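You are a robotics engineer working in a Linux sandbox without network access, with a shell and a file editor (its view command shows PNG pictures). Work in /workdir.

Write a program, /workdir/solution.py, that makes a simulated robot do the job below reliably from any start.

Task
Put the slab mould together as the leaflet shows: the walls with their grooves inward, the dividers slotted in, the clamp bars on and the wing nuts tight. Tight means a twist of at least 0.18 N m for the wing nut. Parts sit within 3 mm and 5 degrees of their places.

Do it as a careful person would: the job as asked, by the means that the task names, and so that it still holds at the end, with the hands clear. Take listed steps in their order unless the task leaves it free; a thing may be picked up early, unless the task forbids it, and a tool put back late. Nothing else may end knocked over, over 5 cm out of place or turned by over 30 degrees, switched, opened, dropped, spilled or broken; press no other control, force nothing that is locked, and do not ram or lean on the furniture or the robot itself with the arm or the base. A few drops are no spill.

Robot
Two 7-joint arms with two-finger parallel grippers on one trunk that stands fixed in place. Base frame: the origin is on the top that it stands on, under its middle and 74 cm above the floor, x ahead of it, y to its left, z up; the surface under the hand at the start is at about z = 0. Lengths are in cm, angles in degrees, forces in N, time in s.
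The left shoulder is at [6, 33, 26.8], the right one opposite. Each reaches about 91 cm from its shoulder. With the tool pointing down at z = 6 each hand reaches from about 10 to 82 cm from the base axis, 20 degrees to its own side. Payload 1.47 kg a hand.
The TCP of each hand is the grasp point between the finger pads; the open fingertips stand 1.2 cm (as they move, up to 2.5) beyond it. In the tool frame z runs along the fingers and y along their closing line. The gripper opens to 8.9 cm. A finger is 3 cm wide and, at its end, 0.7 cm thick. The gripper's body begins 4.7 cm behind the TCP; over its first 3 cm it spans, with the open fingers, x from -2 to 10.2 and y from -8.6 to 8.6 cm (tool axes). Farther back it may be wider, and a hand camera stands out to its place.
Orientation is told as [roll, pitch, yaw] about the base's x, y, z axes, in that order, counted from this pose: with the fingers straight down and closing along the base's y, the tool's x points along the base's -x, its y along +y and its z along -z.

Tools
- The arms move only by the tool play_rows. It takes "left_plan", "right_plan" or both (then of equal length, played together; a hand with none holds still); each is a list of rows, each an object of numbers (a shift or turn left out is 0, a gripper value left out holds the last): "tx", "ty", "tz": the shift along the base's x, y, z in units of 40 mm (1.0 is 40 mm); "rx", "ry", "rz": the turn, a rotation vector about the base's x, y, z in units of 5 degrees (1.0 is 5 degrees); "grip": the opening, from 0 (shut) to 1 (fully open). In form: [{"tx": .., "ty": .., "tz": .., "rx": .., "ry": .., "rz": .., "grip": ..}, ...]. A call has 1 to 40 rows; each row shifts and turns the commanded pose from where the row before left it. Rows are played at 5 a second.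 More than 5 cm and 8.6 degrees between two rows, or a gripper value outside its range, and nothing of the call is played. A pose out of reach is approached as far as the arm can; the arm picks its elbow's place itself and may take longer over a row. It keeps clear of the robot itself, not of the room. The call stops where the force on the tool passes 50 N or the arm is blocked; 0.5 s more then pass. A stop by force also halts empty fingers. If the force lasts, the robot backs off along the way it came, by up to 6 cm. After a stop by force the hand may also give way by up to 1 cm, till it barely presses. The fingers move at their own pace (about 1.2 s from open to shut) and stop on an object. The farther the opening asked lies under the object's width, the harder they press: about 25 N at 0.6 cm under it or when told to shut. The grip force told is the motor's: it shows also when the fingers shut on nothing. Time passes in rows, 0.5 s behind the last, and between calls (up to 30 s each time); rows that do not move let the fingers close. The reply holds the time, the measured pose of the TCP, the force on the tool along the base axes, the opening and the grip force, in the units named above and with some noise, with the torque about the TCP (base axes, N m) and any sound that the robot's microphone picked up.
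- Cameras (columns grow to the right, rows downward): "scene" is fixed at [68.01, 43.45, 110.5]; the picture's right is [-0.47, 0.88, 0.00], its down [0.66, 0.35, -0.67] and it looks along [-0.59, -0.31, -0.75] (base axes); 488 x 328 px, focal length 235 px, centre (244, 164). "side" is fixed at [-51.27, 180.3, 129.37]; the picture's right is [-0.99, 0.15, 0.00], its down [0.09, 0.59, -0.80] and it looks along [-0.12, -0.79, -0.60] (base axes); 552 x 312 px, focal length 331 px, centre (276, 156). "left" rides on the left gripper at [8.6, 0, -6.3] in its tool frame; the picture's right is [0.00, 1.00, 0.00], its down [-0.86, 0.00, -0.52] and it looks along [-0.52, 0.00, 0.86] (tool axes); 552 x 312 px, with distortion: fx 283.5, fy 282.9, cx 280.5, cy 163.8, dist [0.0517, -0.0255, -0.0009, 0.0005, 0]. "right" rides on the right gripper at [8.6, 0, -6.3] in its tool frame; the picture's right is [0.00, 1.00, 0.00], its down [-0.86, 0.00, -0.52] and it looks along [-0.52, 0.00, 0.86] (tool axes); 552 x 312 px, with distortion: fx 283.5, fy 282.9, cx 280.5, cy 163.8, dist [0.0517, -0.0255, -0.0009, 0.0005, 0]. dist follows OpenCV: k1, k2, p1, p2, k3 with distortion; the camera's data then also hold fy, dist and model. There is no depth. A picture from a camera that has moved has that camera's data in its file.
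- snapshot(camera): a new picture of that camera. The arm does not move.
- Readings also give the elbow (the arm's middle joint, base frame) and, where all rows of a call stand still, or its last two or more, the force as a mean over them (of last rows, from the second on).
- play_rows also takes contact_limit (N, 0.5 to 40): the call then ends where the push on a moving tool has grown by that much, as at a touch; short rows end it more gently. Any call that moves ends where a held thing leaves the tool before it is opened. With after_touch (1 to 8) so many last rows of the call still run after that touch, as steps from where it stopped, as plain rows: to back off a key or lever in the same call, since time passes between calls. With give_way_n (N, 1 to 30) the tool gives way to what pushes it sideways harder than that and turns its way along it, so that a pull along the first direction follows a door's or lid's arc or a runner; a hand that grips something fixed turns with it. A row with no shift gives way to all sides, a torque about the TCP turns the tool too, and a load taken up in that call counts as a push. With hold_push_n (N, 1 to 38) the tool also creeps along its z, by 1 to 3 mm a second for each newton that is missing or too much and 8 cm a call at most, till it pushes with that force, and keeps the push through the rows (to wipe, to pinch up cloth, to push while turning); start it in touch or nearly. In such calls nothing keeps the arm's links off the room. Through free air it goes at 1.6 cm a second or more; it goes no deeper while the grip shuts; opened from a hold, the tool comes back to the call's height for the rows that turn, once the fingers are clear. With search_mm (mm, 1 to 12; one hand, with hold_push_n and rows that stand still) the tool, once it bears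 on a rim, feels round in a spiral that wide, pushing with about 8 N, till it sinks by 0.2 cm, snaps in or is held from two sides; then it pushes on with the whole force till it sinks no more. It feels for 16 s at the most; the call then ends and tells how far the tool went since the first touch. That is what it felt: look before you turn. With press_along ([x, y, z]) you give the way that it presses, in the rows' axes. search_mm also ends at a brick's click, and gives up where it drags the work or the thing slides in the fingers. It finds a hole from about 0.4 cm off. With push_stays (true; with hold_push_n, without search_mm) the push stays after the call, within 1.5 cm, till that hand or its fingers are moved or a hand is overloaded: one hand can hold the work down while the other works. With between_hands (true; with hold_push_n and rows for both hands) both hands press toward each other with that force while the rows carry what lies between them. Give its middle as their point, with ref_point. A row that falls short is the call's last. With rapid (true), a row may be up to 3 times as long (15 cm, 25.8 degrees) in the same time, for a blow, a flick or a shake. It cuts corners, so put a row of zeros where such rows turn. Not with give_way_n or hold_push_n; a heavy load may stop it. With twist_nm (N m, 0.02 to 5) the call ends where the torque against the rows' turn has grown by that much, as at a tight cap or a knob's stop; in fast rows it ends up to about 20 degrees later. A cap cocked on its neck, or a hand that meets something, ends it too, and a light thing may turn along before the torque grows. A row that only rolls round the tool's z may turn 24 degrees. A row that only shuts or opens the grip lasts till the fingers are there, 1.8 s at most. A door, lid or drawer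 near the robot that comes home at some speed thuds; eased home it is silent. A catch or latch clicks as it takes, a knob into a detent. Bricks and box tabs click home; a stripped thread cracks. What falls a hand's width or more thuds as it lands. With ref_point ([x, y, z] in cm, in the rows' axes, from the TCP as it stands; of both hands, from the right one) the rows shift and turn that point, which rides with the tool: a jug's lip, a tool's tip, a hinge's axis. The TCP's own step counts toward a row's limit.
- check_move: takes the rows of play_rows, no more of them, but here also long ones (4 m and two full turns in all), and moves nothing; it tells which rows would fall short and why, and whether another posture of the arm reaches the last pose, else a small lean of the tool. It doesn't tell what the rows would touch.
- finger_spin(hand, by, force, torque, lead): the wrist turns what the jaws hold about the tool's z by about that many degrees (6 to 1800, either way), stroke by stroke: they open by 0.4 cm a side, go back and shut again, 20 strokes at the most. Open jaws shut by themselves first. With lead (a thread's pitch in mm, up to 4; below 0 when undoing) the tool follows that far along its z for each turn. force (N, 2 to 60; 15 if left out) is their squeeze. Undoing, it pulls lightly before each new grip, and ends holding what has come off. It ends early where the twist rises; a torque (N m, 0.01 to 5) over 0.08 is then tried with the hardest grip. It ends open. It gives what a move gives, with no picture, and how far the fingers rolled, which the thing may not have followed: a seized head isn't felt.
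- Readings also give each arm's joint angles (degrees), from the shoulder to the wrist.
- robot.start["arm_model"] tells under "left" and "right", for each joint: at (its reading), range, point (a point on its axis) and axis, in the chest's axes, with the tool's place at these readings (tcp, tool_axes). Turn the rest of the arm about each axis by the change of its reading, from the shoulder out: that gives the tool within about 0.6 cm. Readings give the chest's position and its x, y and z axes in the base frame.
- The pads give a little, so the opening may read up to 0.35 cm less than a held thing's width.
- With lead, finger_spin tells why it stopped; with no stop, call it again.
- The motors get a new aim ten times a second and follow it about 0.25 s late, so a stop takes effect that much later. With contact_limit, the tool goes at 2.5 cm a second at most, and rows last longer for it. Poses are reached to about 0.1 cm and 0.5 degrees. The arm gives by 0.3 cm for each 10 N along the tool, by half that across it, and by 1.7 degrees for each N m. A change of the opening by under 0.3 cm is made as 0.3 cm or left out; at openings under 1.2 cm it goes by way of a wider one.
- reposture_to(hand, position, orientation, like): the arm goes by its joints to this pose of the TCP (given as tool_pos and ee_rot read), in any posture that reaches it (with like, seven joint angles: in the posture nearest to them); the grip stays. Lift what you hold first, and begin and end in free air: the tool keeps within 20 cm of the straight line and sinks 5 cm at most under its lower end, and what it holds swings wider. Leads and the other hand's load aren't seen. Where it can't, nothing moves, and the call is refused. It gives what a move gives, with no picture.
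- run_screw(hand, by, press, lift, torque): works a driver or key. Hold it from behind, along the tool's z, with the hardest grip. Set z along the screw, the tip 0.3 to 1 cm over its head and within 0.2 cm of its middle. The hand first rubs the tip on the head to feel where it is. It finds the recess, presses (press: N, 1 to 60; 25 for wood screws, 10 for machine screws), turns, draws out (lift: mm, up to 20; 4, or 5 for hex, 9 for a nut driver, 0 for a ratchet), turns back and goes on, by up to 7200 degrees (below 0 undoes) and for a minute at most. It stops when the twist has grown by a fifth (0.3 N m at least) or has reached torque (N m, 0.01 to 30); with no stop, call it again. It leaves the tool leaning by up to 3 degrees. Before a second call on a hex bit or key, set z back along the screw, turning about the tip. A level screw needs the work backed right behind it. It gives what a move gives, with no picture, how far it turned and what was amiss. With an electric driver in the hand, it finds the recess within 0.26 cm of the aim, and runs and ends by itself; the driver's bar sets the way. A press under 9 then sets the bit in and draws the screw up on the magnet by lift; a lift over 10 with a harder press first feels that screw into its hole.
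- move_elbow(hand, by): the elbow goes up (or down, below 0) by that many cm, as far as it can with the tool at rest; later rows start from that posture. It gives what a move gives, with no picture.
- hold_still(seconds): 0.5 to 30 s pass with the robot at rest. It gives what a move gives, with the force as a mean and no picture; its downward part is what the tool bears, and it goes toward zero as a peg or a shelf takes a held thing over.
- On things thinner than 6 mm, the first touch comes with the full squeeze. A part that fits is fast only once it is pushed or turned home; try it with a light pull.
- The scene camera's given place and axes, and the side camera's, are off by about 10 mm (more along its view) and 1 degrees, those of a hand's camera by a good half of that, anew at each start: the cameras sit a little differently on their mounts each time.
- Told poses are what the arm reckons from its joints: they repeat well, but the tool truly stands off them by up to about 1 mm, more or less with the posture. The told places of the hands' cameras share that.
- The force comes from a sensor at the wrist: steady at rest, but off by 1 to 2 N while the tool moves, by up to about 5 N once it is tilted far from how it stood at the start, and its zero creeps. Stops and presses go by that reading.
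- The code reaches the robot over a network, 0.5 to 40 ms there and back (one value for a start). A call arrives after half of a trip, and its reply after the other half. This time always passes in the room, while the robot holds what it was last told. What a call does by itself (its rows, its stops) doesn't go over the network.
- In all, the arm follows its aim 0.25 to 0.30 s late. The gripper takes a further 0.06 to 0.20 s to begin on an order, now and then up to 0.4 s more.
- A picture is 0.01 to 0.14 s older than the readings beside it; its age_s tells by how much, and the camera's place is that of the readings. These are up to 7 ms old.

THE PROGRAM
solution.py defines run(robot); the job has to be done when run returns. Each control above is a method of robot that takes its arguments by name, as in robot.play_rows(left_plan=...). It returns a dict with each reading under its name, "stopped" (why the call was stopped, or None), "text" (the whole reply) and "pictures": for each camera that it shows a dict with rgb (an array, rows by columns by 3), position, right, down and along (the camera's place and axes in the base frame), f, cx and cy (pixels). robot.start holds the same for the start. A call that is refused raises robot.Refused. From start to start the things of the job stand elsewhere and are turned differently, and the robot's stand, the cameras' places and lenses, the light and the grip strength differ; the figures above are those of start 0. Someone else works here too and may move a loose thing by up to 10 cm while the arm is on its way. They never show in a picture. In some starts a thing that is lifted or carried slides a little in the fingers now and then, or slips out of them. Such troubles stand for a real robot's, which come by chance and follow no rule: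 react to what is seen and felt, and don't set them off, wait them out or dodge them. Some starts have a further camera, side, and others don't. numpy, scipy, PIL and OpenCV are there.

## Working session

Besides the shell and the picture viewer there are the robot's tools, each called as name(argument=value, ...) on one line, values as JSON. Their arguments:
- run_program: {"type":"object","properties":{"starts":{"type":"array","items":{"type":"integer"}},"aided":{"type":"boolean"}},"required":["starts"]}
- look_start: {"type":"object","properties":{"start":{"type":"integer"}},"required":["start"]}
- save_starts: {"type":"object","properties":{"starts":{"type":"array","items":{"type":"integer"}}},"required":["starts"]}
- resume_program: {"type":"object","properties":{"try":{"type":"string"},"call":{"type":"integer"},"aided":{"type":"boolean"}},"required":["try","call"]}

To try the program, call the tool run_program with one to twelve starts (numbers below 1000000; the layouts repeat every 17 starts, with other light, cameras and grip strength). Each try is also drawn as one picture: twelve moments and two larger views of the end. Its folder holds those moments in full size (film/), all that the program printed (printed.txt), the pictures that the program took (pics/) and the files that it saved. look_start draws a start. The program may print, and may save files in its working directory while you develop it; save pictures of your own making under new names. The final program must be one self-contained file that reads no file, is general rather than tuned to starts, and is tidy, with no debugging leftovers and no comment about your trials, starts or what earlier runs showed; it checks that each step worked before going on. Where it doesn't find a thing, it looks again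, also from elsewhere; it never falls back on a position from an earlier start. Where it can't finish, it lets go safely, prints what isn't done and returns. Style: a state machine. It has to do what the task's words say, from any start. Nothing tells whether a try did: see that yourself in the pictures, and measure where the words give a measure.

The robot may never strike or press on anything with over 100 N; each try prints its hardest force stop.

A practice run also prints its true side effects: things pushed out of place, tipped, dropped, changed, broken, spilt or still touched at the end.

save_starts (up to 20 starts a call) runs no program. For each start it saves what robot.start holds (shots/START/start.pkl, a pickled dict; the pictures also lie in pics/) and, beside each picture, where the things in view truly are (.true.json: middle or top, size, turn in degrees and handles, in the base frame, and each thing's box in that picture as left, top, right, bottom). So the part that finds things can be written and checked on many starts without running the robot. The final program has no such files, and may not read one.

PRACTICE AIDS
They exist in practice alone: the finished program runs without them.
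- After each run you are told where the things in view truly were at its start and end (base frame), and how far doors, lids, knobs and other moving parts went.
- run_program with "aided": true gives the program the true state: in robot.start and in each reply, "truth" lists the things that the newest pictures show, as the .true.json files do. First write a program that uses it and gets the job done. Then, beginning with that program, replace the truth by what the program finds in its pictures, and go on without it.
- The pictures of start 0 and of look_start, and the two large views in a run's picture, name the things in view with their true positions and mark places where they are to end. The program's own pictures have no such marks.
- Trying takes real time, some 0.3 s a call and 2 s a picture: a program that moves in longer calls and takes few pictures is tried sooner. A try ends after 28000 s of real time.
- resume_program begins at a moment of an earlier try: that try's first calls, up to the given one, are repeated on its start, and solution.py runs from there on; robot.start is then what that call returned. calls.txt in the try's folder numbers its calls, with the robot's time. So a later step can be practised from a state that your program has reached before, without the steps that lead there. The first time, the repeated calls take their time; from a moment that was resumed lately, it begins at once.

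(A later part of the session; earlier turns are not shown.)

```bash
cd /workdir; cat src/d_parts.py src/e_camera.py
```

```text
# ---------------------------------------------------------------- the parts

PLATE_TOP = 2.0
FLOOR_TOP = 2.6
RIM = 7.0
STUD_TOP = 9.4
THREAD_TOP = 8.8
THREAD_PITCH = 0.1
STUDS = [(x, y) for x in (9.0, -9.0) for y in (11.0, -11.0)]
RAIL_AT, RAIL_WIDTH = 9.845, 0.76
HOLDER_TOP = 0.8
GROOVE_DEPTH = 0.4
CELL = 2.87

# Mixes of red, green and blue in which a top face is brighter than what lies beside it.
WHITE_TINT = np.array([0.0, 0.3, 1.0])
WOOD_TINT = np.array([1.0, 0.0, -0.6])
BLUE_TINT = np.array([-1.2, 1.0, 0.7])
RED_TINT = np.array([1.0, -1.0, 0.0])


def sides_of(corners):
    return zip(corners, corners[1:] + corners[:1])


def rectangle(x0, x1, y0, y1):
    return [(x0, y0), (x1, y0), (x1, y1), (x0, y1)]


class Outline:
    """Points along the edges of faces that are level in a frame.

    Each face is (corners anticlockwise, z, depth of its flank, tint, radius of its edges).
    The gaps are points at which a groove or a slot breaks the faces.
    """

    def __init__(self, faces, frame=Pose(), gaps=()):
        samples = []
        for corners, z, *looks in faces:
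            for start, end in sides_of(corners):
                start, end = frame(np.r_[start, z]), frame(np.r_[end, z])
                length, along = np.linalg.norm(end - start), unit(end - start)
                count = max(1, round(length / (0.06 if length < 1.5 else 0.15 if length < 3 else 0.25)))
                for at in (np.arange(count) + 0.5) * length / count:
                    samples.append((start + at * along, along, min(at, length - at), *looks))
        self.points, self.along, self.inset, self.depth, self.tint, self.radius = map(np.array, zip(*samples))
        self.normal = frame.R[:, 2]
        self.gaps = frame(np.reshape(gaps, (-1, 3)))
        self.outward = np.cross(self.along, self.normal)

    def seen_from(self, eye):
        """Where the rounded edges show to an eye."""
        rays = eye - self.points
        angle = np.minimum(np.arctan2(rays @ self.normal, -(rays * self.outward).sum(1)), 1.15)[:, None]
        return self.points - self.radius[:, None] * ((1 - np.sin(angle)) * self.outward
                                                     + (1 - np.cos(angle)) * self.normal)


def prism(loops, thickness, tint, frame, gaps=(), radius=0.07):
    """Outlines of the four long sides of a flat shape, whose loops lie in a frame's middle plane."""
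    half, outlines = max(y for _, y in loops[0]), []
    for _ in range(2):
        outlines.append(Outline([(loop, thickness / 2, thickness, tint, radius) for loop in loops], frame,
                                [(x, y, thickness / 2) for x, y in gaps]))
        runs = [rectangle(end[0], start[0], -thickness / 2, thickness / 2)
                for start, end in sides_of(loops[0]) if start[1] == end[1] == half]
        outlines.append(Outline([(run, half, 2 * half, tint, radius) for run in runs], frame @ Pose(R=spin(-90 * X)),
                                [(x, share * thickness, half) for x, y in gaps if y > 0 for share in (-0.2, 0.2)]))
        loops = [[(x, -y) for x, y in loop[::-1]] for loop in loops]
        gaps = [(x, -y) for x, y in gaps]
        frame = frame @ Pose(R=spin(180 * X))
    return outlines


def notched(length, width, thickness, notches, depth, tint, frame):
    """Outlines of a block with notches, given as (place, width), in its +y side."""
    top = width / 2
    corners = [(-length / 2, top), (-length / 2, -top), (length / 2, -top), (length / 2, top)]
    for place, gap in sorted(notches, reverse=True):
        high, low = place + gap / 2, place - gap / 2
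        corners += [(high, top), (high, top - depth), (low, top - depth), (low, top)]
    gaps = [(place, top - share * depth) for place, _ in notches for share in (0.4, 0.6)]
    return prism([corners], thickness, tint, frame, gaps)


class Kind:
    """The shape of a part: x along its length, z up, the origin in the middle of its foot."""

    def __init__(self, name, size, outlines, half_turns=(), boxes=None, grooves=()):
        self.name, self.outlines, self.grooves = name, outlines, grooves
        self.size = np.array(size, float)
        self.length, self.width, self.height = size
        self.middle = self.height / 2 * Z
        self.boxes = boxes or Boxes(self.middle, np.eye(3), self.size / 2)
        self.symmetries = [Pose()] + [Pose().turned(180 * axis, self.middle) for axis in half_turns]


def wall(name, length, grooves):
    """A wall whose grooves face its +y."""
    outlines = notched(length, 1.2, 5.0, grooves, GROOVE_DEPTH, WOOD_TINT, Pose(2.5 * Z))
    return Kind(name, (length, 1.2, 5.0), outlines, [Y],
                grooves=[(place, 0.6 - GROOVE_DEPTH, 0) for place, _ in grooves])


def divider(name, length, slots, slots_face):
    frame = Pose(2.2 * Z, spin(90 * slots_face * X))
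    outlines = notched(length, 4.4, 0.4, [(place, 0.52) for place in slots], 2.2, BLUE_TINT, frame)
    return Kind(name, (length, 0.4, 4.4), outlines, [Z])


def clamp_bar():
    holes = [[(x + 0.39 * math.cos(a), -0.39 * math.sin(a)) for a in np.arange(12) * math.pi / 6] for x in (-11, 11)]
    shape = rectangle(-12.2, 12.2, -1.1, 1.1)
    return Kind("clamp bar", (24.4, 2.2, 1.2), prism([shape] + holes, 1.2, RED_TINT, Pose(0.6 * Z)), [X, Y, Z])


def wing_nut():
    boxes = Boxes.spanning((-0.8, 0.8, -0.75, 0.75, 0, 1.1), (-1.77, 1.77, -0.18, 0.18, 0.5, 2.1))
    return Kind("wing nut", (3.54, 0.37, 2.1), [], [Z], boxes)


def nut_pieces():
    """Corners of a wing nut's hub and of its two wings."""
    wing = [(0.75, 0.3), (1.2, 0.3), (1.72, 0.62), (1.76, 1.85), (1.5, 2.1), (1.0, 2.1), (0.85, 1.9), (0.6, 1.1)]
    hub = [radius * direction(angle) + z * Z for radius, z in ((0.87, 0), (0.6, 1.1)) for angle in range(0, 360, 45)]
    return np.array([hub] + [[(side * x, y, z) for x, z in wing for y in (0.16, -0.16)] for side in (1, -1)])


def mould_base():
    ledges = [(-7.475, 7.475, y - RAIL_WIDTH / 2, y + RAIL_WIDTH / 2) for y in (-RAIL_AT, RAIL_AT)]
    ledges += [(x - 0.44, x + 0.44, y - 0.98, y + 0.98) for x in (-11.315, 11.315) for y in (-8.8, 8.8)]
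    levels = [((-12.165, 12.165, -12.36, 12.36), 0.0, PLATE_TOP, WOOD_TINT, 0.15),
              ((-8.345, 8.345, -8.145, 8.145), PLATE_TOP, FLOOR_TOP, WHITE_TINT, 0.07)]
    levels += [(ledge, PLATE_TOP, PLATE_TOP + 0.8, WOOD_TINT, 0.07) for ledge in ledges]
    spans = [span + (low, high) for span, low, high, _, _ in levels]
    spans += [(x - 0.3, x + 0.3, y - 0.3, y + 0.3, PLATE_TOP, STUD_TOP) for x, y in STUDS]
    faces = [(rectangle(*span), high, high - low, tint, radius) for span, low, high, tint, radius in levels]
    return Kind("base", (24.4, 24.8, PLATE_TOP), [Outline(faces)], [Z], Boxes.spanning(*spans))


BASE = mould_base()
LONG_WALL = wall("long wall", 21.6, [(-9.0, 1.32), (-CELL, 0.52), (CELL, 0.52), (9.0, 1.32)])
SHORT_WALL = wall("short wall", 17.08, [(0.0, 0.52)])
TWO_SLOT = divider("two-slot divider", 17.48, [-CELL, CELL], 1)
ONE_SLOT = divider("one-slot divider", 17.08, [0.0], -1)
BAR = clamp_bar()
NUT = wing_nut()
NUT_PIECES = nut_pieces()
NUT_POINTS = np.array([(a + b) / 2 for piece in NUT_PIECES for a, b in itertools.combinations_with_replacement(piece, 2)])


class Thing:
    """A part, where it is, and the views in which it was found there."""

    def __init__(self, kind, pose):
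        self.kind, self.pose = kind, pose
        self.views = []

    def relabel(self, axes=np.diag(Z)):
        """Of the poses that look the same, takes the one nearest to given axes, or else the most upright one."""
        poses = [self.pose @ symmetry for symmetry in self.kind.symmetries]
        self.pose = max(poses, key=lambda pose: round((pose.R * axes).sum(), 3))

    @property
    def stance(self):
        """The level frame in the part's middle."""
        return flat(*self.middle, self.pose.yaw)

    @property
    def boxes(self):
        return self.kind.boxes.placed(self.pose)

    @property
    def middle(self):
        return self.pose(self.kind.middle)

    def outline(self, eye=None):
        """The outline of the side that faces up, and toward an eye if there is one."""
        facing = Z if eye is None else Z + unit(eye - self.middle)
        return max(self.kind.outlines, key=lambda outline: facing @ self.pose.R @ outline.normal)


# ---------------------------------------------------------------- pictures

class Eye:
    """What has been learnt about a hand's camera: how it sits on its mount, and its colour cast."""

    def __init__(self):
        self.error = np.zeros(6)
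        self.balance = np.ones(3, np.float32)

    @property
    def correction(self):
        return Pose(self.error[:3], spin(self.error[3:]))


class View:
    """One picture of a hand's camera, with the robot's parts that stood in its way."""

    def __init__(self, picture, eye, robot_boxes):
        self.rgb = np.asarray(picture["rgb"], np.uint8)
        self.eye, self.robot_boxes = eye, robot_boxes
        axes = np.c_[picture["right"], picture["down"], picture["along"]]
        self.told = Pose(picture["position"], Rotation.from_matrix(axes).as_matrix())
        self.focal = np.array([picture["f"], picture.get("fy", picture["f"])], float)
        self.centre = np.array([picture["cx"], picture["cy"]], float) - 0.5
        self.lens = np.array(picture.get("dist", np.zeros(5)), float)
        self.size = np.array(self.rgb.shape[1::-1])

    @property
    def pose(self):
        return self.told @ self.eye.correction

    def colours(self, blur=0.7):
        return cv2.GaussianBlur(self.rgb * self.eye.balance, (0, 0), blur)

    def project(self, points):
        """Pixels of points; those behind the camera or far off its axis land outside the picture."""
        local = self.pose.local(points)
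        x, y = np.moveaxis(local[..., :2] / np.maximum(local[..., 2:], 1e-3), -1, 0)
        k1, k2, p1, p2, k3 = self.lens
        r2 = np.minimum(x * x + y * y, 2.0)
        gain = 1 + r2 * (k1 + r2 * (k2 + r2 * k3))
        bent = np.stack([x * gain + 2 * p1 * x * y + p2 * (r2 + 2 * x * x),
                         y * gain + 2 * p2 * x * y + p1 * (r2 + 2 * y * y)], -1)
        return np.where((r2 < 2.0)[..., None], bent * self.focal + self.centre, -1000.0)

    def within(self, pixels, border=2.0):
        return ((pixels > border) & (pixels < self.size - 1 - border)).all(-1)

    def free_mask(self, others=Boxes()):
        """1 where neither the robot nor one of the other boxes is in the picture."""
        mask = np.pad(np.ones(self.size[::-1] - 4, np.float32), 2)
        for corners in self.pose.local((self.robot_boxes + others).corners()):
            front, back = corners[corners[:, 2] > 0.5], corners[corners[:, 2] <= 0.5]
            if len(front):
                cuts = [a + (b - a) * (a[2] - 0.5) / (a[2] - b[2]) for a in front for b in back]
                points = np.vstack([front] + cuts)
                pixels = points[:, :2] / points[:, 2:] * self.focal * 1.015 + self.centre
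                cv2.fillConvexPoly(mask, cv2.convexHull(pixels.round().astype(np.int32)), 0.0)
        return mask


def sample(image, pixels, how=cv2.INTER_LINEAR):
    """Values of an image at pixels given as a table (rows, columns, 2)."""
    return cv2.remap(image, pixels.astype(np.float32), None, how)


# ---------------------------------------------------------------- fitting edges

GLARE = 0.17  # pixels by which a bright face seems larger than it is


class Match:
    """The edges in a view that lie nearest to a thing's outline.

    A narrow flank blurs with its edge, so such edges are left out, or count for little in a choosy match.
    Toward a wide flank, a face shows by being brighter.
    """

    def __init__(self, view, colours, thing, blockers, reach, choosy=False):
        camera = view.pose
        outline = thing.outline(camera.p)
        edges = outline.seen_from(thing.pose.local(camera.p))
        points = thing.pose(edges)
        at = view.project(points)
        along = view.project(thing.pose(edges + 0.05 * outline.along)) - at
        scale = np.linalg.norm(along, axis=1) / 0.05 + 1e-9
        along /= 0.05 * scale[:, None]
        normal = along[:, ::-1] * [-1, 1]
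        outward = view.project(thing.pose(edges + 0.05 * outline.outward)) - at
        normal *= np.sign((normal * outward).sum(1))[:, None]
        foot = view.project(thing.pose(edges - outline.depth[:, None] * outline.normal))
        flank = ((foot - at) * normal).sum(1)
        usable = view.within(at, reach + 3) & ((flank < 0.3) | (flank > 4) | (scale > 15))
        usable &= (outline.inset * scale > 2) | (outline.inset > 0.08) & (scale > 12) & (outline.inset * scale > 1.2)
        keep = np.flatnonzero(usable)
        blockers = blockers + view.robot_boxes + thing.boxes.grown(-0.03)
        keep = keep[~blockers.hide(thing.pose(outline.points[keep]), camera.p)]
        self.index, self.points = keep, points[keep]
        self.crosswise = np.abs(outline.along[keep, 0]) < 0.7
        self.worth = np.where(choosy & (flank[keep] > 0.3) & (flank[keep] < 6), 0.03, 1.0)
        tint = outline.tint[keep] + 0.3 * (flank[keep, None] > 4)
        self.offset, self.strength = self._search(colours, at[keep], normal[keep], along[keep], tint, reach)
        local, normal = camera.local(self.points), normal[keep]
        pull = np.c_[normal, -(normal * local[:, :2]).sum(1) / local[:, 2]] * view.focal[0] / local[:, 2:]
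        self.pull = pull @ camera.R.T

    @staticmethod
    def _search(colours, at, normal, along, tint, reach):
        """Offset in pixels and strength of the best step across each point."""
        if not len(at):
            return np.zeros(0), np.zeros(0)
        offsets = np.arange(-round(2 * reach) - 2, round(2 * reach) + 3) / 2
        line = at[:, None] + offsets[:, None] * normal[:, None]
        profile = sum(sample(colours, line + side * along[:, None], cv2.INTER_CUBIC) for side in (-1, 0, 1)) / 3
        step = profile[:, :-2] - profile[:, 2:]
        size = np.linalg.norm(step, axis=2) * ((step * tint[:, None]).sum(2) > 0)
        before, peak, after = size[:, :-2], size[:, 1:-1], size[:, 2:]
        offsets = offsets[2:-2]
        merit = peak * ((peak >= before) & (peak > after) & (before > 0) & (after > 0))
        best = np.arange(len(at)), np.argmax(merit * np.exp(-(offsets / reach) ** 2), 1)
        bend = np.minimum(before[best] - 2 * peak[best] + after[best], -1e-6)
        between = np.clip(0.25 * (before[best] - after[best]) / bend, -0.5, 0.5)
        return offsets[best[1]] + between - GLARE, merit[best]

    @property
    def hits(self):
        return (np.abs(self.offset) < 0.8) & (self.strength > 3)

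    def rates(self, centre, axes):
        """How the outline's pixels move with a shift (cm) and a turn (degrees) in these axes."""
        return np.c_[self.pull @ axes, np.radians(np.cross(self.points - centre, self.pull)) @ axes]


class Group:
    """Things that a fit moves as one, and how far they may be off: 3 shifts and 3 turns in given axes."""

    def __init__(self, things, doubt, frame=None):
        self.things, self.doubt = list(things), np.maximum(np.array(doubt, float), 1e-4)
        self.frame = frame or self.things[0].pose
        self.total = np.zeros(6)
        self.seen, self.hits = np.zeros((2, 2))
        self.spread = self.doubt

    def move(self, step):
        motion = self.frame @ Pose(step[:3], spin(step[3:])) @ self.frame.inv()
        for thing in self.things:
            thing.pose = motion @ thing.pose
        self.total += step

    @property
    def quality(self):
        """Share of the outline in sight that was found in its place."""
        return self.hits.sum() / max(self.seen.sum(), 20)

    @property
    def ends_quality(self):
        """The same for the edges that run across, which alone tell the place lengthwise."""
        return (self.hits[1] + 1) / (self.seen[1] + 2)

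    @property
    def found(self):
        return self.quality > 0.5 and self.ends_quality > 0.3


RESTING = (1.0, 1.0, 0.0, 0.0, 0.0, 4.0)
MOUNT_DOUBT = np.array([0.6, 0.6, 1.2, 0.7, 0.7, 0.7])
COARSE, FINE = (7, 5, 3, 2, 1.5), (3, 2, 1.5)


def fit(views, groups, scenery=(), eyes=(), reaches=COARSE, choosy=False):
    """Moves the groups, and corrects the eyes, till the outlines lie on the edges in the views."""
    pictures = [view.colours() for view in views]
    moving = [thing for group in groups for thing in group.things]
    everything = moving + [thing for thing in scenery if thing not in moving]
    doubt = np.concatenate([group.doubt for group in groups] + [MOUNT_DOUBT] * len(eyes))
    for reach in reaches:
        tables, offsets, weights = [], [], []
        for place, group in enumerate(groups):
            group.seen, group.hits = np.zeros((2, 2))
            for thing in (thing for thing in group.things if thing.kind.outlines):
                blockers = joined(other.boxes for other in everything if other is not thing).grown(0.15)
                for view, colours in zip(views, pictures):
                    match = Match(view, colours, thing, blockers, reach, choosy)
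                    table = np.zeros((len(match.points), len(doubt)))
                    table[:, 6 * place:6 * place + 6] = match.rates(group.frame.p, group.frame.R)
                    if view.eye in eyes:
                        first = 6 * (len(groups) + eyes.index(view.eye))
                        table[:, first:first + 6] = -match.rates(view.pose.p, view.pose.R)
                    tables.append(table)
                    offsets.append(match.offset)
                    weights.append(match.worth * np.clip((match.strength - 2) / 8, 0, 1) / 0.5 ** 2)
                    group.seen += np.bincount(match.crosswise, match.worth, 2)
                    group.hits += np.bincount(match.crosswise, match.worth * match.hits, 2)
        table, offset, weight = np.vstack(tables), np.concatenate(offsets), np.concatenate(weights)
        total = np.concatenate([group.total for group in groups] + [eye.error for eye in eyes])
        step = np.zeros(len(doubt))
        for scale in np.geomspace(reach, reach / 5, 5):
            trust = weight / (1 + ((offset - table @ step) / scale) ** 2)
            normal = table.T @ (table * trust[:, None]) + np.diag(doubt ** -2)
            step = np.linalg.solve(normal, table.T @ (trust * offset) - total / doubt ** 2)
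        spread = np.sqrt(np.diag(np.linalg.inv(normal))).reshape(-1, 6)
        for group, own, own_spread in zip(groups, step.reshape(-1, 6), spread):
            group.move(own)
            group.spread = own_spread
        for eye, own in zip(eyes, step.reshape(-1, 6)[len(groups):]):
            eye.error = eye.error + own
```

```bash
cd /workdir; cat src/f_find.py src/f_nuts.py src/f_strays.py
```

```text
# ---------------------------------------------------------------- finding things

def warmth(colours):
    return (colours[..., 0] - colours[..., 2]) / (colours[..., 0] + colours[..., 2] + 10)


def not_brown(colours):
    return -np.clip(warmth(colours), 0, 0.4)


def paleness(colours):
    high, low = colours.max(-1), colours.min(-1)
    return np.clip(low / (high + 5), 0.55, 0.85) + 0.1 * np.log(low + 20)


def tinted(tint):
    return lambda colours: np.log(np.maximum(colours @ tint.astype(np.float32), 0) + 25)


class TopView:
    """A feature of the pictures, gathered on a level plane."""

    def __init__(self, views, feature, frame, halves, step, hiding=Boxes()):
        self.frame, self.step = frame, step
        self.counts = np.round(np.array(halves) / step).astype(int)
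        xs, ys = (np.arange(-count, count + 1) * step for count in self.counts)
        points = frame(np.stack(np.meshgrid(xs, ys, [0.0]), -1)[:, :, 0])
        total, self.weight = np.zeros((2, len(ys), len(xs)), np.float32)
        for view in views:
            pixels = view.project(points)
            rays = view.pose.p - points
            trust = sample(view.free_mask(hiding), pixels) * (30 * rays[..., 2] / (rays * rays).sum(-1)) ** 2
            total += trust * sample(feature(view.colours()), pixels)
            self.weight += trust
        known = self.weight > 0.01
        self.values = total / np.maximum(self.weight, 1e-6)
        self.values[~known] = np.median(self.values[known]) if known.any() else 0

    def place(self, column, line):
        return self.frame(np.r_[(np.array([column, line]) - self.counts) * self.step, 0])

    def search(self, pairs, angles, count, apart=2.0):
        """Best places for a pattern of patches (x, y, length, width): in each pair the first outshines the second."""
        side = int(np.hypot(*self.counts)) + 1
        border = int(max(max(abs(x), abs(y)) for pair in pairs for x, y, _, _ in pair) / self.step) + 1
        inner, found = 2 * side + 1, []
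        for angle in angles:
            turn = spin(angle * Z)[:2, :2]
            warp = np.c_[turn, self.counts - turn @ np.full(2, side + border)]
            turned = cv2.warpAffine(self.values, warp, (inner + 2 * border,) * 2, borderMode=cv2.BORDER_REPLICATE,
                                    flags=cv2.INTER_LINEAR | cv2.WARP_INVERSE_MAP)
            means = {size: cv2.blur(turned, tuple(2 * int(extent / self.step / 2) + 1 for extent in size))
                     for size in {patch[2:] for pair in pairs for patch in pair}}

            def mean(patch):
                left, top = (border + round(at / self.step) for at in patch[:2])
                return means[patch[2:]][top:top + inner, left:left + inner]

            steps = [mean(bright) - mean(dark) for bright, dark in pairs]
            score = 0.75 * functools.reduce(cv2.min, steps) + 0.25 / len(steps) * sum(steps)
            for _ in range(count):
                _, best, _, at = cv2.minMaxLoc(score)
                cv2.circle(score, at, round(apart / self.step), -9.0, -1)
                centre = self.place(*warp @ np.r_[np.add(at, border), 1])
                found.append((best, Pose(centre, self.frame.R @ spin(angle * Z))))
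        best_apart = []
        for score, pose in sorted(found, key=lambda each: -each[0]):
            if all(np.linalg.norm(pose.p - other.p) > apart for _, other in best_apart):
                best_apart.append((score, pose))
                if len(best_apart) == count:
                    break
        return best_apart


def strip_pattern(length, width):
    """A strip that outshines its sides, third by third, and what lies beyond its ends."""
    third, core, flank = length / 3, 0.7 * width, 0.5
    pairs = [((x * third, 0, third, core), (x * third, side * (width / 2 + 0.45), third, flank))
             for x in (-1, 0, 1) for side in (-1, 1)]
    return pairs + [((end * (length / 2 - 0.7), 0, 0.8, core), (end * (length / 2 + 0.7), 0, 0.8, core))
                    for end in (-1, 1)]


def find_base(views):
    """The base, roughly and up to a quarter turn: a pale square within a brown frame."""
    pairs = [((7 * x, 7 * y) + size, (10.3 * x, 10.3 * y) + size)
             for x, y, size in ((1, 0, (2, 13)), (-1, 0, (2, 13)), (0, 1, (13, 2)), (0, -1, (13, 2)))]
    plan = TopView(views, not_brown, flat(30, 0, FLOOR_TOP), (70, 100), 0.4)
    score, pose = plan.search(pairs, np.arange(0, 90, 3), 1)[0]
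    return pose.at_height(0) if score > 0.12 else None


def find_leaflet(views, base):
    """The middle of the leaflet's foot, with y pointing away from the reader; it stands just behind the base."""
    pairs = [((x, 1.2, 13, 1.2), (x, -0.9, 13, 0.8)) for x in (-13.5, 0, 13.5)]
    pairs += [((end * 19, 1.5, 2.4, 2), (end * 23.5, 0.5, 2.4, 2)) for end in (-1, 1)]
    plan = TopView(views, paleness, base, (40, 40), 0.4)
    return next((pose for score, pose in plan.search(pairs, np.arange(0, 360, 1.5), 12, apart=5.0)
                 if score > 0.05 and np.all(np.abs(pose.local(base.p)[:2] + (0, 20)) < (22, 10))), None)


def leaflet_boxes(foot, left=-22.5, right=22.5):
    """A leaning leaflet with its stand."""
    sheet = Boxes.spanning((left, right, 0, 8, 0, 30)).placed(Pose(R=spin(-26.8 * X)))
    return (sheet + Boxes.spanning((left, right, 12, 20, 0, 27))).placed(foot)


def wall_boxes(foot):
    """The room's wall behind the leaflet, and its window sill."""
    return Boxes.spanning((-200, 200, 17.5, 40, 0, 150), (-200, 200, 8.5, 20, 29, 37)).placed(foot)


def white_balance(views, base, eye):
    """Learns a camera's colour cast from the mould's white floor."""
    grid = np.linspace(-6, 6, 9)
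    points = base(np.stack(np.meshgrid(grid, grid, [FLOOR_TOP]), -1).reshape(-1, 3))
    seen = [np.zeros((0, 3))]
    for view in views:
        if view.eye is eye:
            pixels = view.project(points)[None]
            seen.append(sample(view.rgb, pixels)[sample(view.free_mask(), pixels) > 0.99])
    seen = np.vstack(seen)
    seen = seen[(seen.max(1) < 250) & (seen.min(1) > 60)]
    if len(seen) > 20:
        eye.balance = np.median(seen.mean(1, keepdims=True) / seen, 0).astype(np.float32)


def notch_evidence(views, thing, scenery):
    """How clearly the grooves or slots show that a part would have on its upper side."""
    gaps = thing.outline().gaps
    if not len(gaps):
        return 0.13
    feature = tinted(thing.outline().tint[0])
    blockers = joined(other.boxes for other in scenery if other is not thing)
    points = thing.pose(np.r_[gaps, gaps + 1.2 * X, gaps - 1.2 * X])
    total = weight = 0.0
    for view in views:
        pixels = view.project(points)
        usable = view.within(pixels) & ~(blockers + view.robot_boxes).hide(points, view.pose.p)
        usable = usable.reshape(3, -1).all(0)
        if usable.any():
            values = sample(feature(view.colours(0.3)), pixels[None]).reshape(3, -1)
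            trust = np.linalg.norm(thing.pose.p - view.pose.p) ** -4
            total += trust * (values[1:].mean(0) - values[0])[usable].sum()
            weight += trust * usable.sum()
    return total / weight if weight else 0.0


def right_way_round(views, thing, kinds, axes, scenery):
    """Of the parts that have a thing's shape, half turned or not, the one whose notches show best."""
    poses = [thing.pose] + [thing.pose @ Pose().turned(180 * axis, thing.kind.middle) for axis in axes]
    options = [Thing(kind, pose) for kind in kinds for pose in poses]
    log('    notches', [round(notch_evidence(views, option, scenery), 2) for option in options])
    return max(options, key=lambda option: notch_evidence(views, option, scenery))


LOOSE = (1.0, 1.0, 0.3, 0.3, 1.0, 4.0)


def find_standing(views, kinds, frame, halves, scenery, count):
    """Parts of like shape that stand upright on a level frame."""
    kind, found = kinds[0], []
    plan = TopView(views, tinted(kind.outlines[0].tint[0]), frame.raised(kind.height), halves, 0.15)
    for score, pose in plan.search(strip_pattern(kind.length, kind.width), np.arange(0, 180, 1.5), count):
        thing = Thing(kind, pose.raised(-kind.height))
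        fit(views, [Group([thing], LOOSE)], scenery, reaches=FINE)
        thing = right_way_round(views, thing, kinds, [Z], scenery)
        group = Group([thing], LOOSE)
        fit(views, [group], scenery, reaches=FINE)
        log('  standing', thing.kind.name, '%.2f %.2f %.2f' % (score, group.quality, group.ends_quality), thing.pose.p, round(thing.pose.yaw, 1))
        apart = joined(other.boxes for other in scenery).distance(thing.boxes) > -0.1
        if score > 0.15 and group.found and apart:
            found.append(thing)
    return found


class Holder:
    """The holder of a row of parts: a plate with pegs, which begins by the rim's width before the first part."""

    def __init__(self, parts, bench, width, rim):
        first = min(parts, key=lambda part: abs(bench.local(part.pose.p)[0]))
        frame = flat(*first.pose.p, heading(first.pose.R[:, 0] * np.sign(first.pose.R[:, 0] @ bench.R[:, 1])))
        away = -np.sign(frame.local(bench.p)[1])
        near, far = -rim * away, (width - rim) * away
        self.boxes = Boxes.spanning((-17, 11, near, far, -HOLDER_TOP, -0.1)).placed(frame)
        for part in parts:
            half = part.kind.width / 2 + 0.65
            self.boxes += Boxes.spanning(*[(x - 0.75, x + 0.75, -half, half, 0, 1.1) for x in (-5.5, 5.5)]).placed(part.pose)
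        self.free_spots = list(frame([(x, y, 0) for x in (-14, -11.5, 0) for y in np.linspace(near, far, 5)[1:-1]]))
        self.beyond = Boxes.spanning((-22, 16, far + 3.5 * away, far + 60 * away, -HOLDER_TOP, 5.4)).placed(frame)


# ---------------------------------------------------------------- finding wing nuts

def goldness(colours):
    red, green, blue = np.moveaxis(colours, -1, 0)
    return np.clip(((np.minimum(red, green) - blue) / (np.maximum(red, green) + 8) - 0.2) / 0.2, 0, 1)


def nearest_views(views, point, blockers, count):
    """The nearest views that show a point."""
    showing = [view for view in views if view.within(view.project(point), 10)
               and not (blockers + view.robot_boxes).hide(point[None], view.pose.p)[0]]
    return sorted(showing, key=lambda view: np.linalg.norm(point - view.pose.p))[:count]


class NutSight:
    """The brass-coloured patches around a point in some views, to be compared with a wing nut's silhouette."""

    SIDE, PITCH = 40, 0.17

    def __init__(self, views, point, blockers):
        self.views = nearest_views(views, point, blockers, 6)
        grid = np.stack(np.meshgrid(*[np.arange(self.SIDE) - (self.SIDE - 1) / 2] * 2), -1)
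        self.frames, gold, trust = [], [], []
        for view in self.views:
            distance = view.pose.local(point)[2]
            centre, scale = view.project(point), self.PITCH * view.focal[0] / distance
            pixels = centre + scale * grid
            self.frames.append((centre, scale))
            gold.append(sample(goldness(view.colours(0.4)), pixels))
            glare = cv2.dilate((view.rgb[..., :2].min(2) > 235) * np.float32(1), np.ones((3, 3)))
            clear = (0.3 * view.free_mask() + 0.7 * view.free_mask(blockers)) * (1 - glare)
            trust.append(sample(clear, pixels) * min(1, 25 / distance))
        self.gold, self.trust = np.array(gold), np.array(trust)

    def silhouettes(self, pose):
        images = np.zeros((len(self.views), 3 * self.SIDE, 3 * self.SIDE), np.float32)
        corners = pose(NUT_PIECES)
        for image, view, (centre, scale) in zip(images, self.views, self.frames):
            for piece in ((view.project(corners) - centre) / scale + self.SIDE / 2) * 3 - 0.5:
                cv2.fillConvexPoly(image, cv2.convexHull((16 * piece).round().astype(np.int32)), 1.0, shift=4)
        return np.array([cv2.resize(image, None, fx=1 / 3, fy=1 / 3, interpolation=cv2.INTER_AREA) for image in images])

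    def weighed(self, images, blur):
        return np.ravel([cv2.GaussianBlur(image, (0, 0), blur) for image in images * self.trust])

    def misfit(self, pose, blur):
        return self.weighed(self.silhouettes(pose) - self.gold, blur)

    def quality(self, pose):
        """Overlap of the silhouettes and the brass colour in and around them."""
        shapes = self.silhouettes(pose)
        near = np.array([cv2.dilate(shape, np.ones((9, 9))) for shape in shapes]) * self.trust
        return float((np.minimum(shapes, self.gold) * near).sum() / max((np.maximum(shapes, self.gold) * near).sum(), 1))

    def without_rims(self, rates, pose, blur):
        """Takes out of the rates what a soft picture could mimic: it makes the brass look thinner."""
        rims = np.array([shape - cv2.erode(shape, None) for shape in self.silhouettes(pose)])
        for alone in np.eye(len(rims), dtype=np.float32):
            rim = self.weighed(rims * alone[:, None, None], blur)
            rates = rates - np.outer(rim, rim @ rates) / (rim @ rim + 1e-3)
        return rates

    def adjust(self, start, doubt, frame=None, blurs=(3, 2, 1.2, 0.8, 0.8, 0.8)):
        """The nut's pose that fits best near a start; the doubt holds 3 shifts and 3 turns in a frame."""
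        probes, total = np.array([0.08] * 3 + [4.0] * 3), np.zeros(6)
        frame = frame or flat(*start(NUT.middle), start.yaw)

        def posed(step):
            return frame @ Pose(step[:3], spin(step[3:])) @ frame.inv() @ start

        for blur in blurs:
            misfit = self.misfit(posed(total), blur)
            rates = np.array([self.misfit(posed(total + probe), blur) - misfit for probe in np.diag(probes)]).T / probes
            if blur < 1:
                rates = self.without_rims(rates, posed(total), blur)
            stiffness = np.maximum(doubt, 1e-3) ** -2 / blur
            total -= np.linalg.solve(rates.T @ rates + np.diag(stiffness), rates.T @ misfit + stiffness * total)
        return posed(total)

    def locate(self, point, height_doubt=1.0):
        """The nut near a point, however it lies, and how well it fits."""
        def resting(middle, yaw, tilt):
            return Pose(middle, spin(yaw * Z) @ spin(tilt * X)).backed(NUT.height / 2)

        point = self.adjust(resting(point, 0, 115), (1, 1, height_doubt, 0, 0, 0), blurs=(5, 4, 4))(NUT.middle)
        starts = [resting(point, yaw, tilt) for tilt in (115, 0) for yaw in range(0, 360, 20)]
        starts = sorted(starts, key=lambda pose: np.linalg.norm(self.misfit(pose, 1.5)))[:5]
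        pose = max((self.adjust(start, (1, 1, height_doubt, 12, 12, 30)) for start in starts), key=self.quality)
        return self.quality(pose), Thing(NUT, pose)


def apart_from_nuts(point, things):
    return all(np.linalg.norm(thing.middle - point) > 2.2 for thing in things if thing.kind is NUT)


def brass_spots(views, frame, halves, heights, scenery):
    """Points at which there may be a wing nut that is not yet among the scenery, the plainest first."""
    blockers, peaks = joined(thing.boxes for thing in scenery), []
    for height in heights:
        plan = TopView(views, goldness, frame.at_height(height), halves, 0.25, blockers.above(height))
        blobs = cv2.GaussianBlur(plan.values, (0, 0), 3) - cv2.GaussianBlur(plan.values, (0, 0), 10)
        for _ in range(10):
            _, best, _, at = cv2.minMaxLoc(blobs)
            cv2.circle(blobs, at, 9, 0.0, -1)
            peaks.append((best, plan.place(*at)))
    log('   brass', [(round(s, 2), p.round(1).tolist()) for s, p in sorted(peaks, key=lambda each: -each[0])[:5]])
    return [point for strength, point in sorted(peaks, key=lambda each: -each[0])
            if strength > 0.12 and apart_from_nuts(point, scenery)][:12]


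def find_nuts(views, spots, scenery):
    """The wing nuts that the views show at some spots."""
    blockers, found = joined(thing.boxes for thing in scenery), []
    for spot in spots:
        sight = NutSight(views, spot, blockers)
        if len(sight.views) >= 2 and apart_from_nuts(spot, found):
            quality, nut = sight.locate(spot)
            log('   nut? q %.2f' % quality, spot, nut.middle, len(sight.views))
            resting = blockers.distance(nut.boxes) > -0.5 and (blockers + BENCH).distance(nut.boxes) < 1.5
            if quality > 0.55 and resting and apart_from_nuts(nut.middle, found + scenery):
                nut.views = sight.views
                found.append(nut)
    return found


# ---------------------------------------------------------------- finding parts that have fallen or been moved

def anneal(score, start, spread, rounds=12, count=300):
    """The best pose near a start by a narrowing random search; the spread holds 3 shifts and 3 turns."""
    chance = np.random.default_rng(0)
    mean, root = np.zeros(6), np.diag(np.array(spread, float))
    for _ in range(rounds):
        steps = mean + chance.standard_normal((count, 6)) @ root.T
        steps[0] = mean
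        turns = Rotation.from_rotvec(steps[:, 3:], degrees=True).as_matrix()
        scores = score(start(steps[:, :3]), start.R @ turns)
        elite = steps[np.argsort(-scores)[:count // 10]]
        root = np.linalg.cholesky(0.7 * np.cov(elite.T) + 0.3 * root @ root.T + 1e-8 * np.eye(6))
        mean = elite.mean(0)
    return scores.max(), start @ Pose(mean[:3], spin(mean[3:]))


def face_scorer(views, kind, width, depth, blur):
    """Scores poses of a part's middle by how much its upper face, so wide, outshines what lies around it."""
    feature, inset = tinted(kind.outlines[0].tint[0]), min(2 * blur, width / 2)
    images = [cv2.GaussianBlur(feature(view.colours()), (0, 0), 6 * blur) for view in views]
    masks = [view.free_mask() for view in views]
    edge = [(x, side * width / 2, 0, side) for x in np.linspace(-0.45, 0.45, 9) * kind.length for side in (1, -1)]
    edge += [(side * kind.length / 2, y * width, side, 0) for y in (-0.25, 0, 0.25) for side in (1, -1)]
    edge, outward = (np.c_[half, np.zeros(len(edge))] for half in np.hsplit(np.array(edge), 2))
    probes = np.r_[edge - inset * outward, edge + 2 * blur * outward] + depth / 2 * Z

    def score(centres, axes):
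        points = centres[:, None] + probes @ axes.transpose(0, 2, 1)
        total = weight = 0.0
        for view, image, mask in zip(views, images, masks):
            pixels = view.project(points)
            inside, outside = np.hsplit(sample(image, pixels), 2)
            free = np.minimum(*np.hsplit(sample(mask, pixels), 2))
            total, weight = total + free * np.tanh((inside - outside) / 0.3), weight + free
        return (total / (weight + 1)).mean(1)
    return score


ANYHOW = (1.0, 1.0, 1.0, 15.0, 6.0, 4.0)


def fit_anyhow(views, kind, pose, scenery):
    """The fit of a part that may lie in any way, from a pose near it."""
    thing = Thing(kind, pose)
    fit(views, [Group([thing], ANYHOW, pose.backed(-kind.height / 2))], scenery)
    thing = right_way_round(views, thing, [kind], [X, Y, Z], scenery)
    group = Group([thing], ANYHOW, thing.pose.backed(-kind.height / 2))
    fit(views, [group], scenery, reaches=FINE)
    return group


def find_stray(views, kind, point, radius, scenery, fixtures, targets):
    """A list of one part that is not yet among the scenery, however it lies near a point or sits in a target; or none."""
    blockers = joined(thing.boxes for thing in scenery) + BENCH
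    feature, trials = tinted(kind.outlines[0].tint[0]), []
    plans = [TopView(views, feature, flat(*point[:2], height), (radius + 12,) * 2, 0.2) for height in np.arange(1, 13, 1.6)]
    seats = [target.backed(-kind.height / 2) for target in targets]
    for quarter, width, depth in ((0, kind.width, kind.height), (90, kind.height, kind.width)):
        seeds = [seed for plan in plans
                 for seed in plan.search(strip_pattern(kind.length, 0.85 * width), np.arange(0, 180, 3), 4)]
        seeds = [pose.backed(depth / 2) for _, pose in sorted(seeds, key=lambda seed: -seed[0])]
        seeds = [pose for pose in seeds if all(np.linalg.norm((pose.p - thing.middle)[:2]) > 1 for thing in scenery[1:])]
        rough, fine = (face_scorer(views, kind, width, depth, blur) for blur in (0.4, 0.2))
        seeds = [anneal(rough, seed, (1.0, 0.6, 1.0, 20 if width > 2 else 3, 7, 3), 7, 200)[1] for seed in seeds[:10]]
        for seed in seeds + ([] if quarter else seats):
            score, pose = anneal(fine, seed, (0.3, 0.2, 0.3, 8 if width > 2 else 3, 2, 1), 6, 150)
            trials.append((score, (pose @ Pose(R=spin(quarter * X))).backed(kind.height / 2)))
    fits = [(score, fit_anyhow(views, kind, pose, scenery)) for score, pose in sorted(trials, key=lambda trial: -trial[0])[:6]]
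    score, best = max(fits, key=lambda each: each[1].quality)
    if 0.45 < best.quality < 0.9:  # only some edges agree, so the part may lie rolled about one of them
        pose, edges = best.things[0].pose, best.things[0].boxes.corners()[0, :4]
        fits += [(score, fit_anyhow(views, kind, pose.turned(roll * pose.R[:, 0], edge), scenery))
                 for edge in edges for roll in (14, -14)]
    found = []
    for score, group in fits:
        thing = group.things[0]
        seated = any(np.all(np.abs(seat.local(thing.middle)) < (1.0, 0.6, 5.0)) for seat in seats)
        overlap = 1.1 if min(group.quality, group.ends_quality) > 0.7 else 0.35  # it may have pushed its neighbour
        resting = blockers.distance(thing.boxes) > -overlap and (blockers + fixtures).distance(thing.boxes) < 1.3
        log('   stray %.2f q %.2f %.2f gap %.2f' % (score, group.quality, group.ends_quality, blockers.distance(thing.boxes)), seated, resting, thing.middle, thing.pose.R[2], group.spread)
        placed = seated or resting and group.spread[:3].max() < 0.4
        if group.found and placed and notch_evidence(views, thing, scenery) > 0.07:
            thing.views = views
            found.append((score + group.quality, thing))
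    return [thing for _, thing in sorted(found, key=lambda each: -each[0])[:1]]


# ---------------------------------------------------------------- following a part whose pose is nearly known

def refit(thing, views, doubt, frame, scenery=()):
    """Moves a part to where the views show it, by the doubt in a frame; tells whether they do.

    The end of a long part has several edges, so other places along its length are tried too; they must fit clearly better.
    """
    others = [other for other in scenery if other is not thing]
    if thing.kind is NUT:
        sight = NutSight(views, thing.middle, joined(other.boxes for other in others))
        if not sight.views:
            return False
        pose = sight.adjust(thing.pose, doubt, frame)
        found = sight.quality(pose) > 0.5
        log('   refit nut q %.2f' % sight.quality(pose), len(sight.views), thing.pose.gap(pose))
    else:
        count, trials = min(4, int(10 * doubt[0])), []
        for shift in 0.2 * np.arange(-count, count + 1):
            group = Group([Thing(thing.kind, thing.pose @ Pose(shift * X))], doubt, frame)
            fit(views, [group], others, reaches=COARSE[bool(shift):])
            trials.append((group.quality + group.ends_quality - 0.25 * bool(shift), group))
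        group = max(trials, key=lambda trial: trial[0])[1]
        pose, found = group.things[0].pose, group.found
        log('   refit q %.2f %.2f' % (group.quality, group.ends_quality), group.seen, thing.pose.local(pose.p), group.total, group.spread)
    if found:
        thing.pose = pose
    return found


def relocate(thing, view, scenery):
    """Takes a close view of a resting part into account; tells whether the part may still be there."""
    if thing.kind is NUT:
        blockers = joined(other.boxes for other in scenery if other is not thing)
        if not nearest_views([view], thing.middle, blockers, 1):
            return True
        sight = NutSight([view] + thing.views, thing.middle, blockers)
        if len(sight.views) > 1:
            before, thing.pose = thing.pose, sight.locate(thing.middle, 0.3)[1].pose
            thing.relabel(before.R)
    return refit(thing, [view], (1, 1, 0.03, 0, 0, 3), thing.stance, scenery)
```

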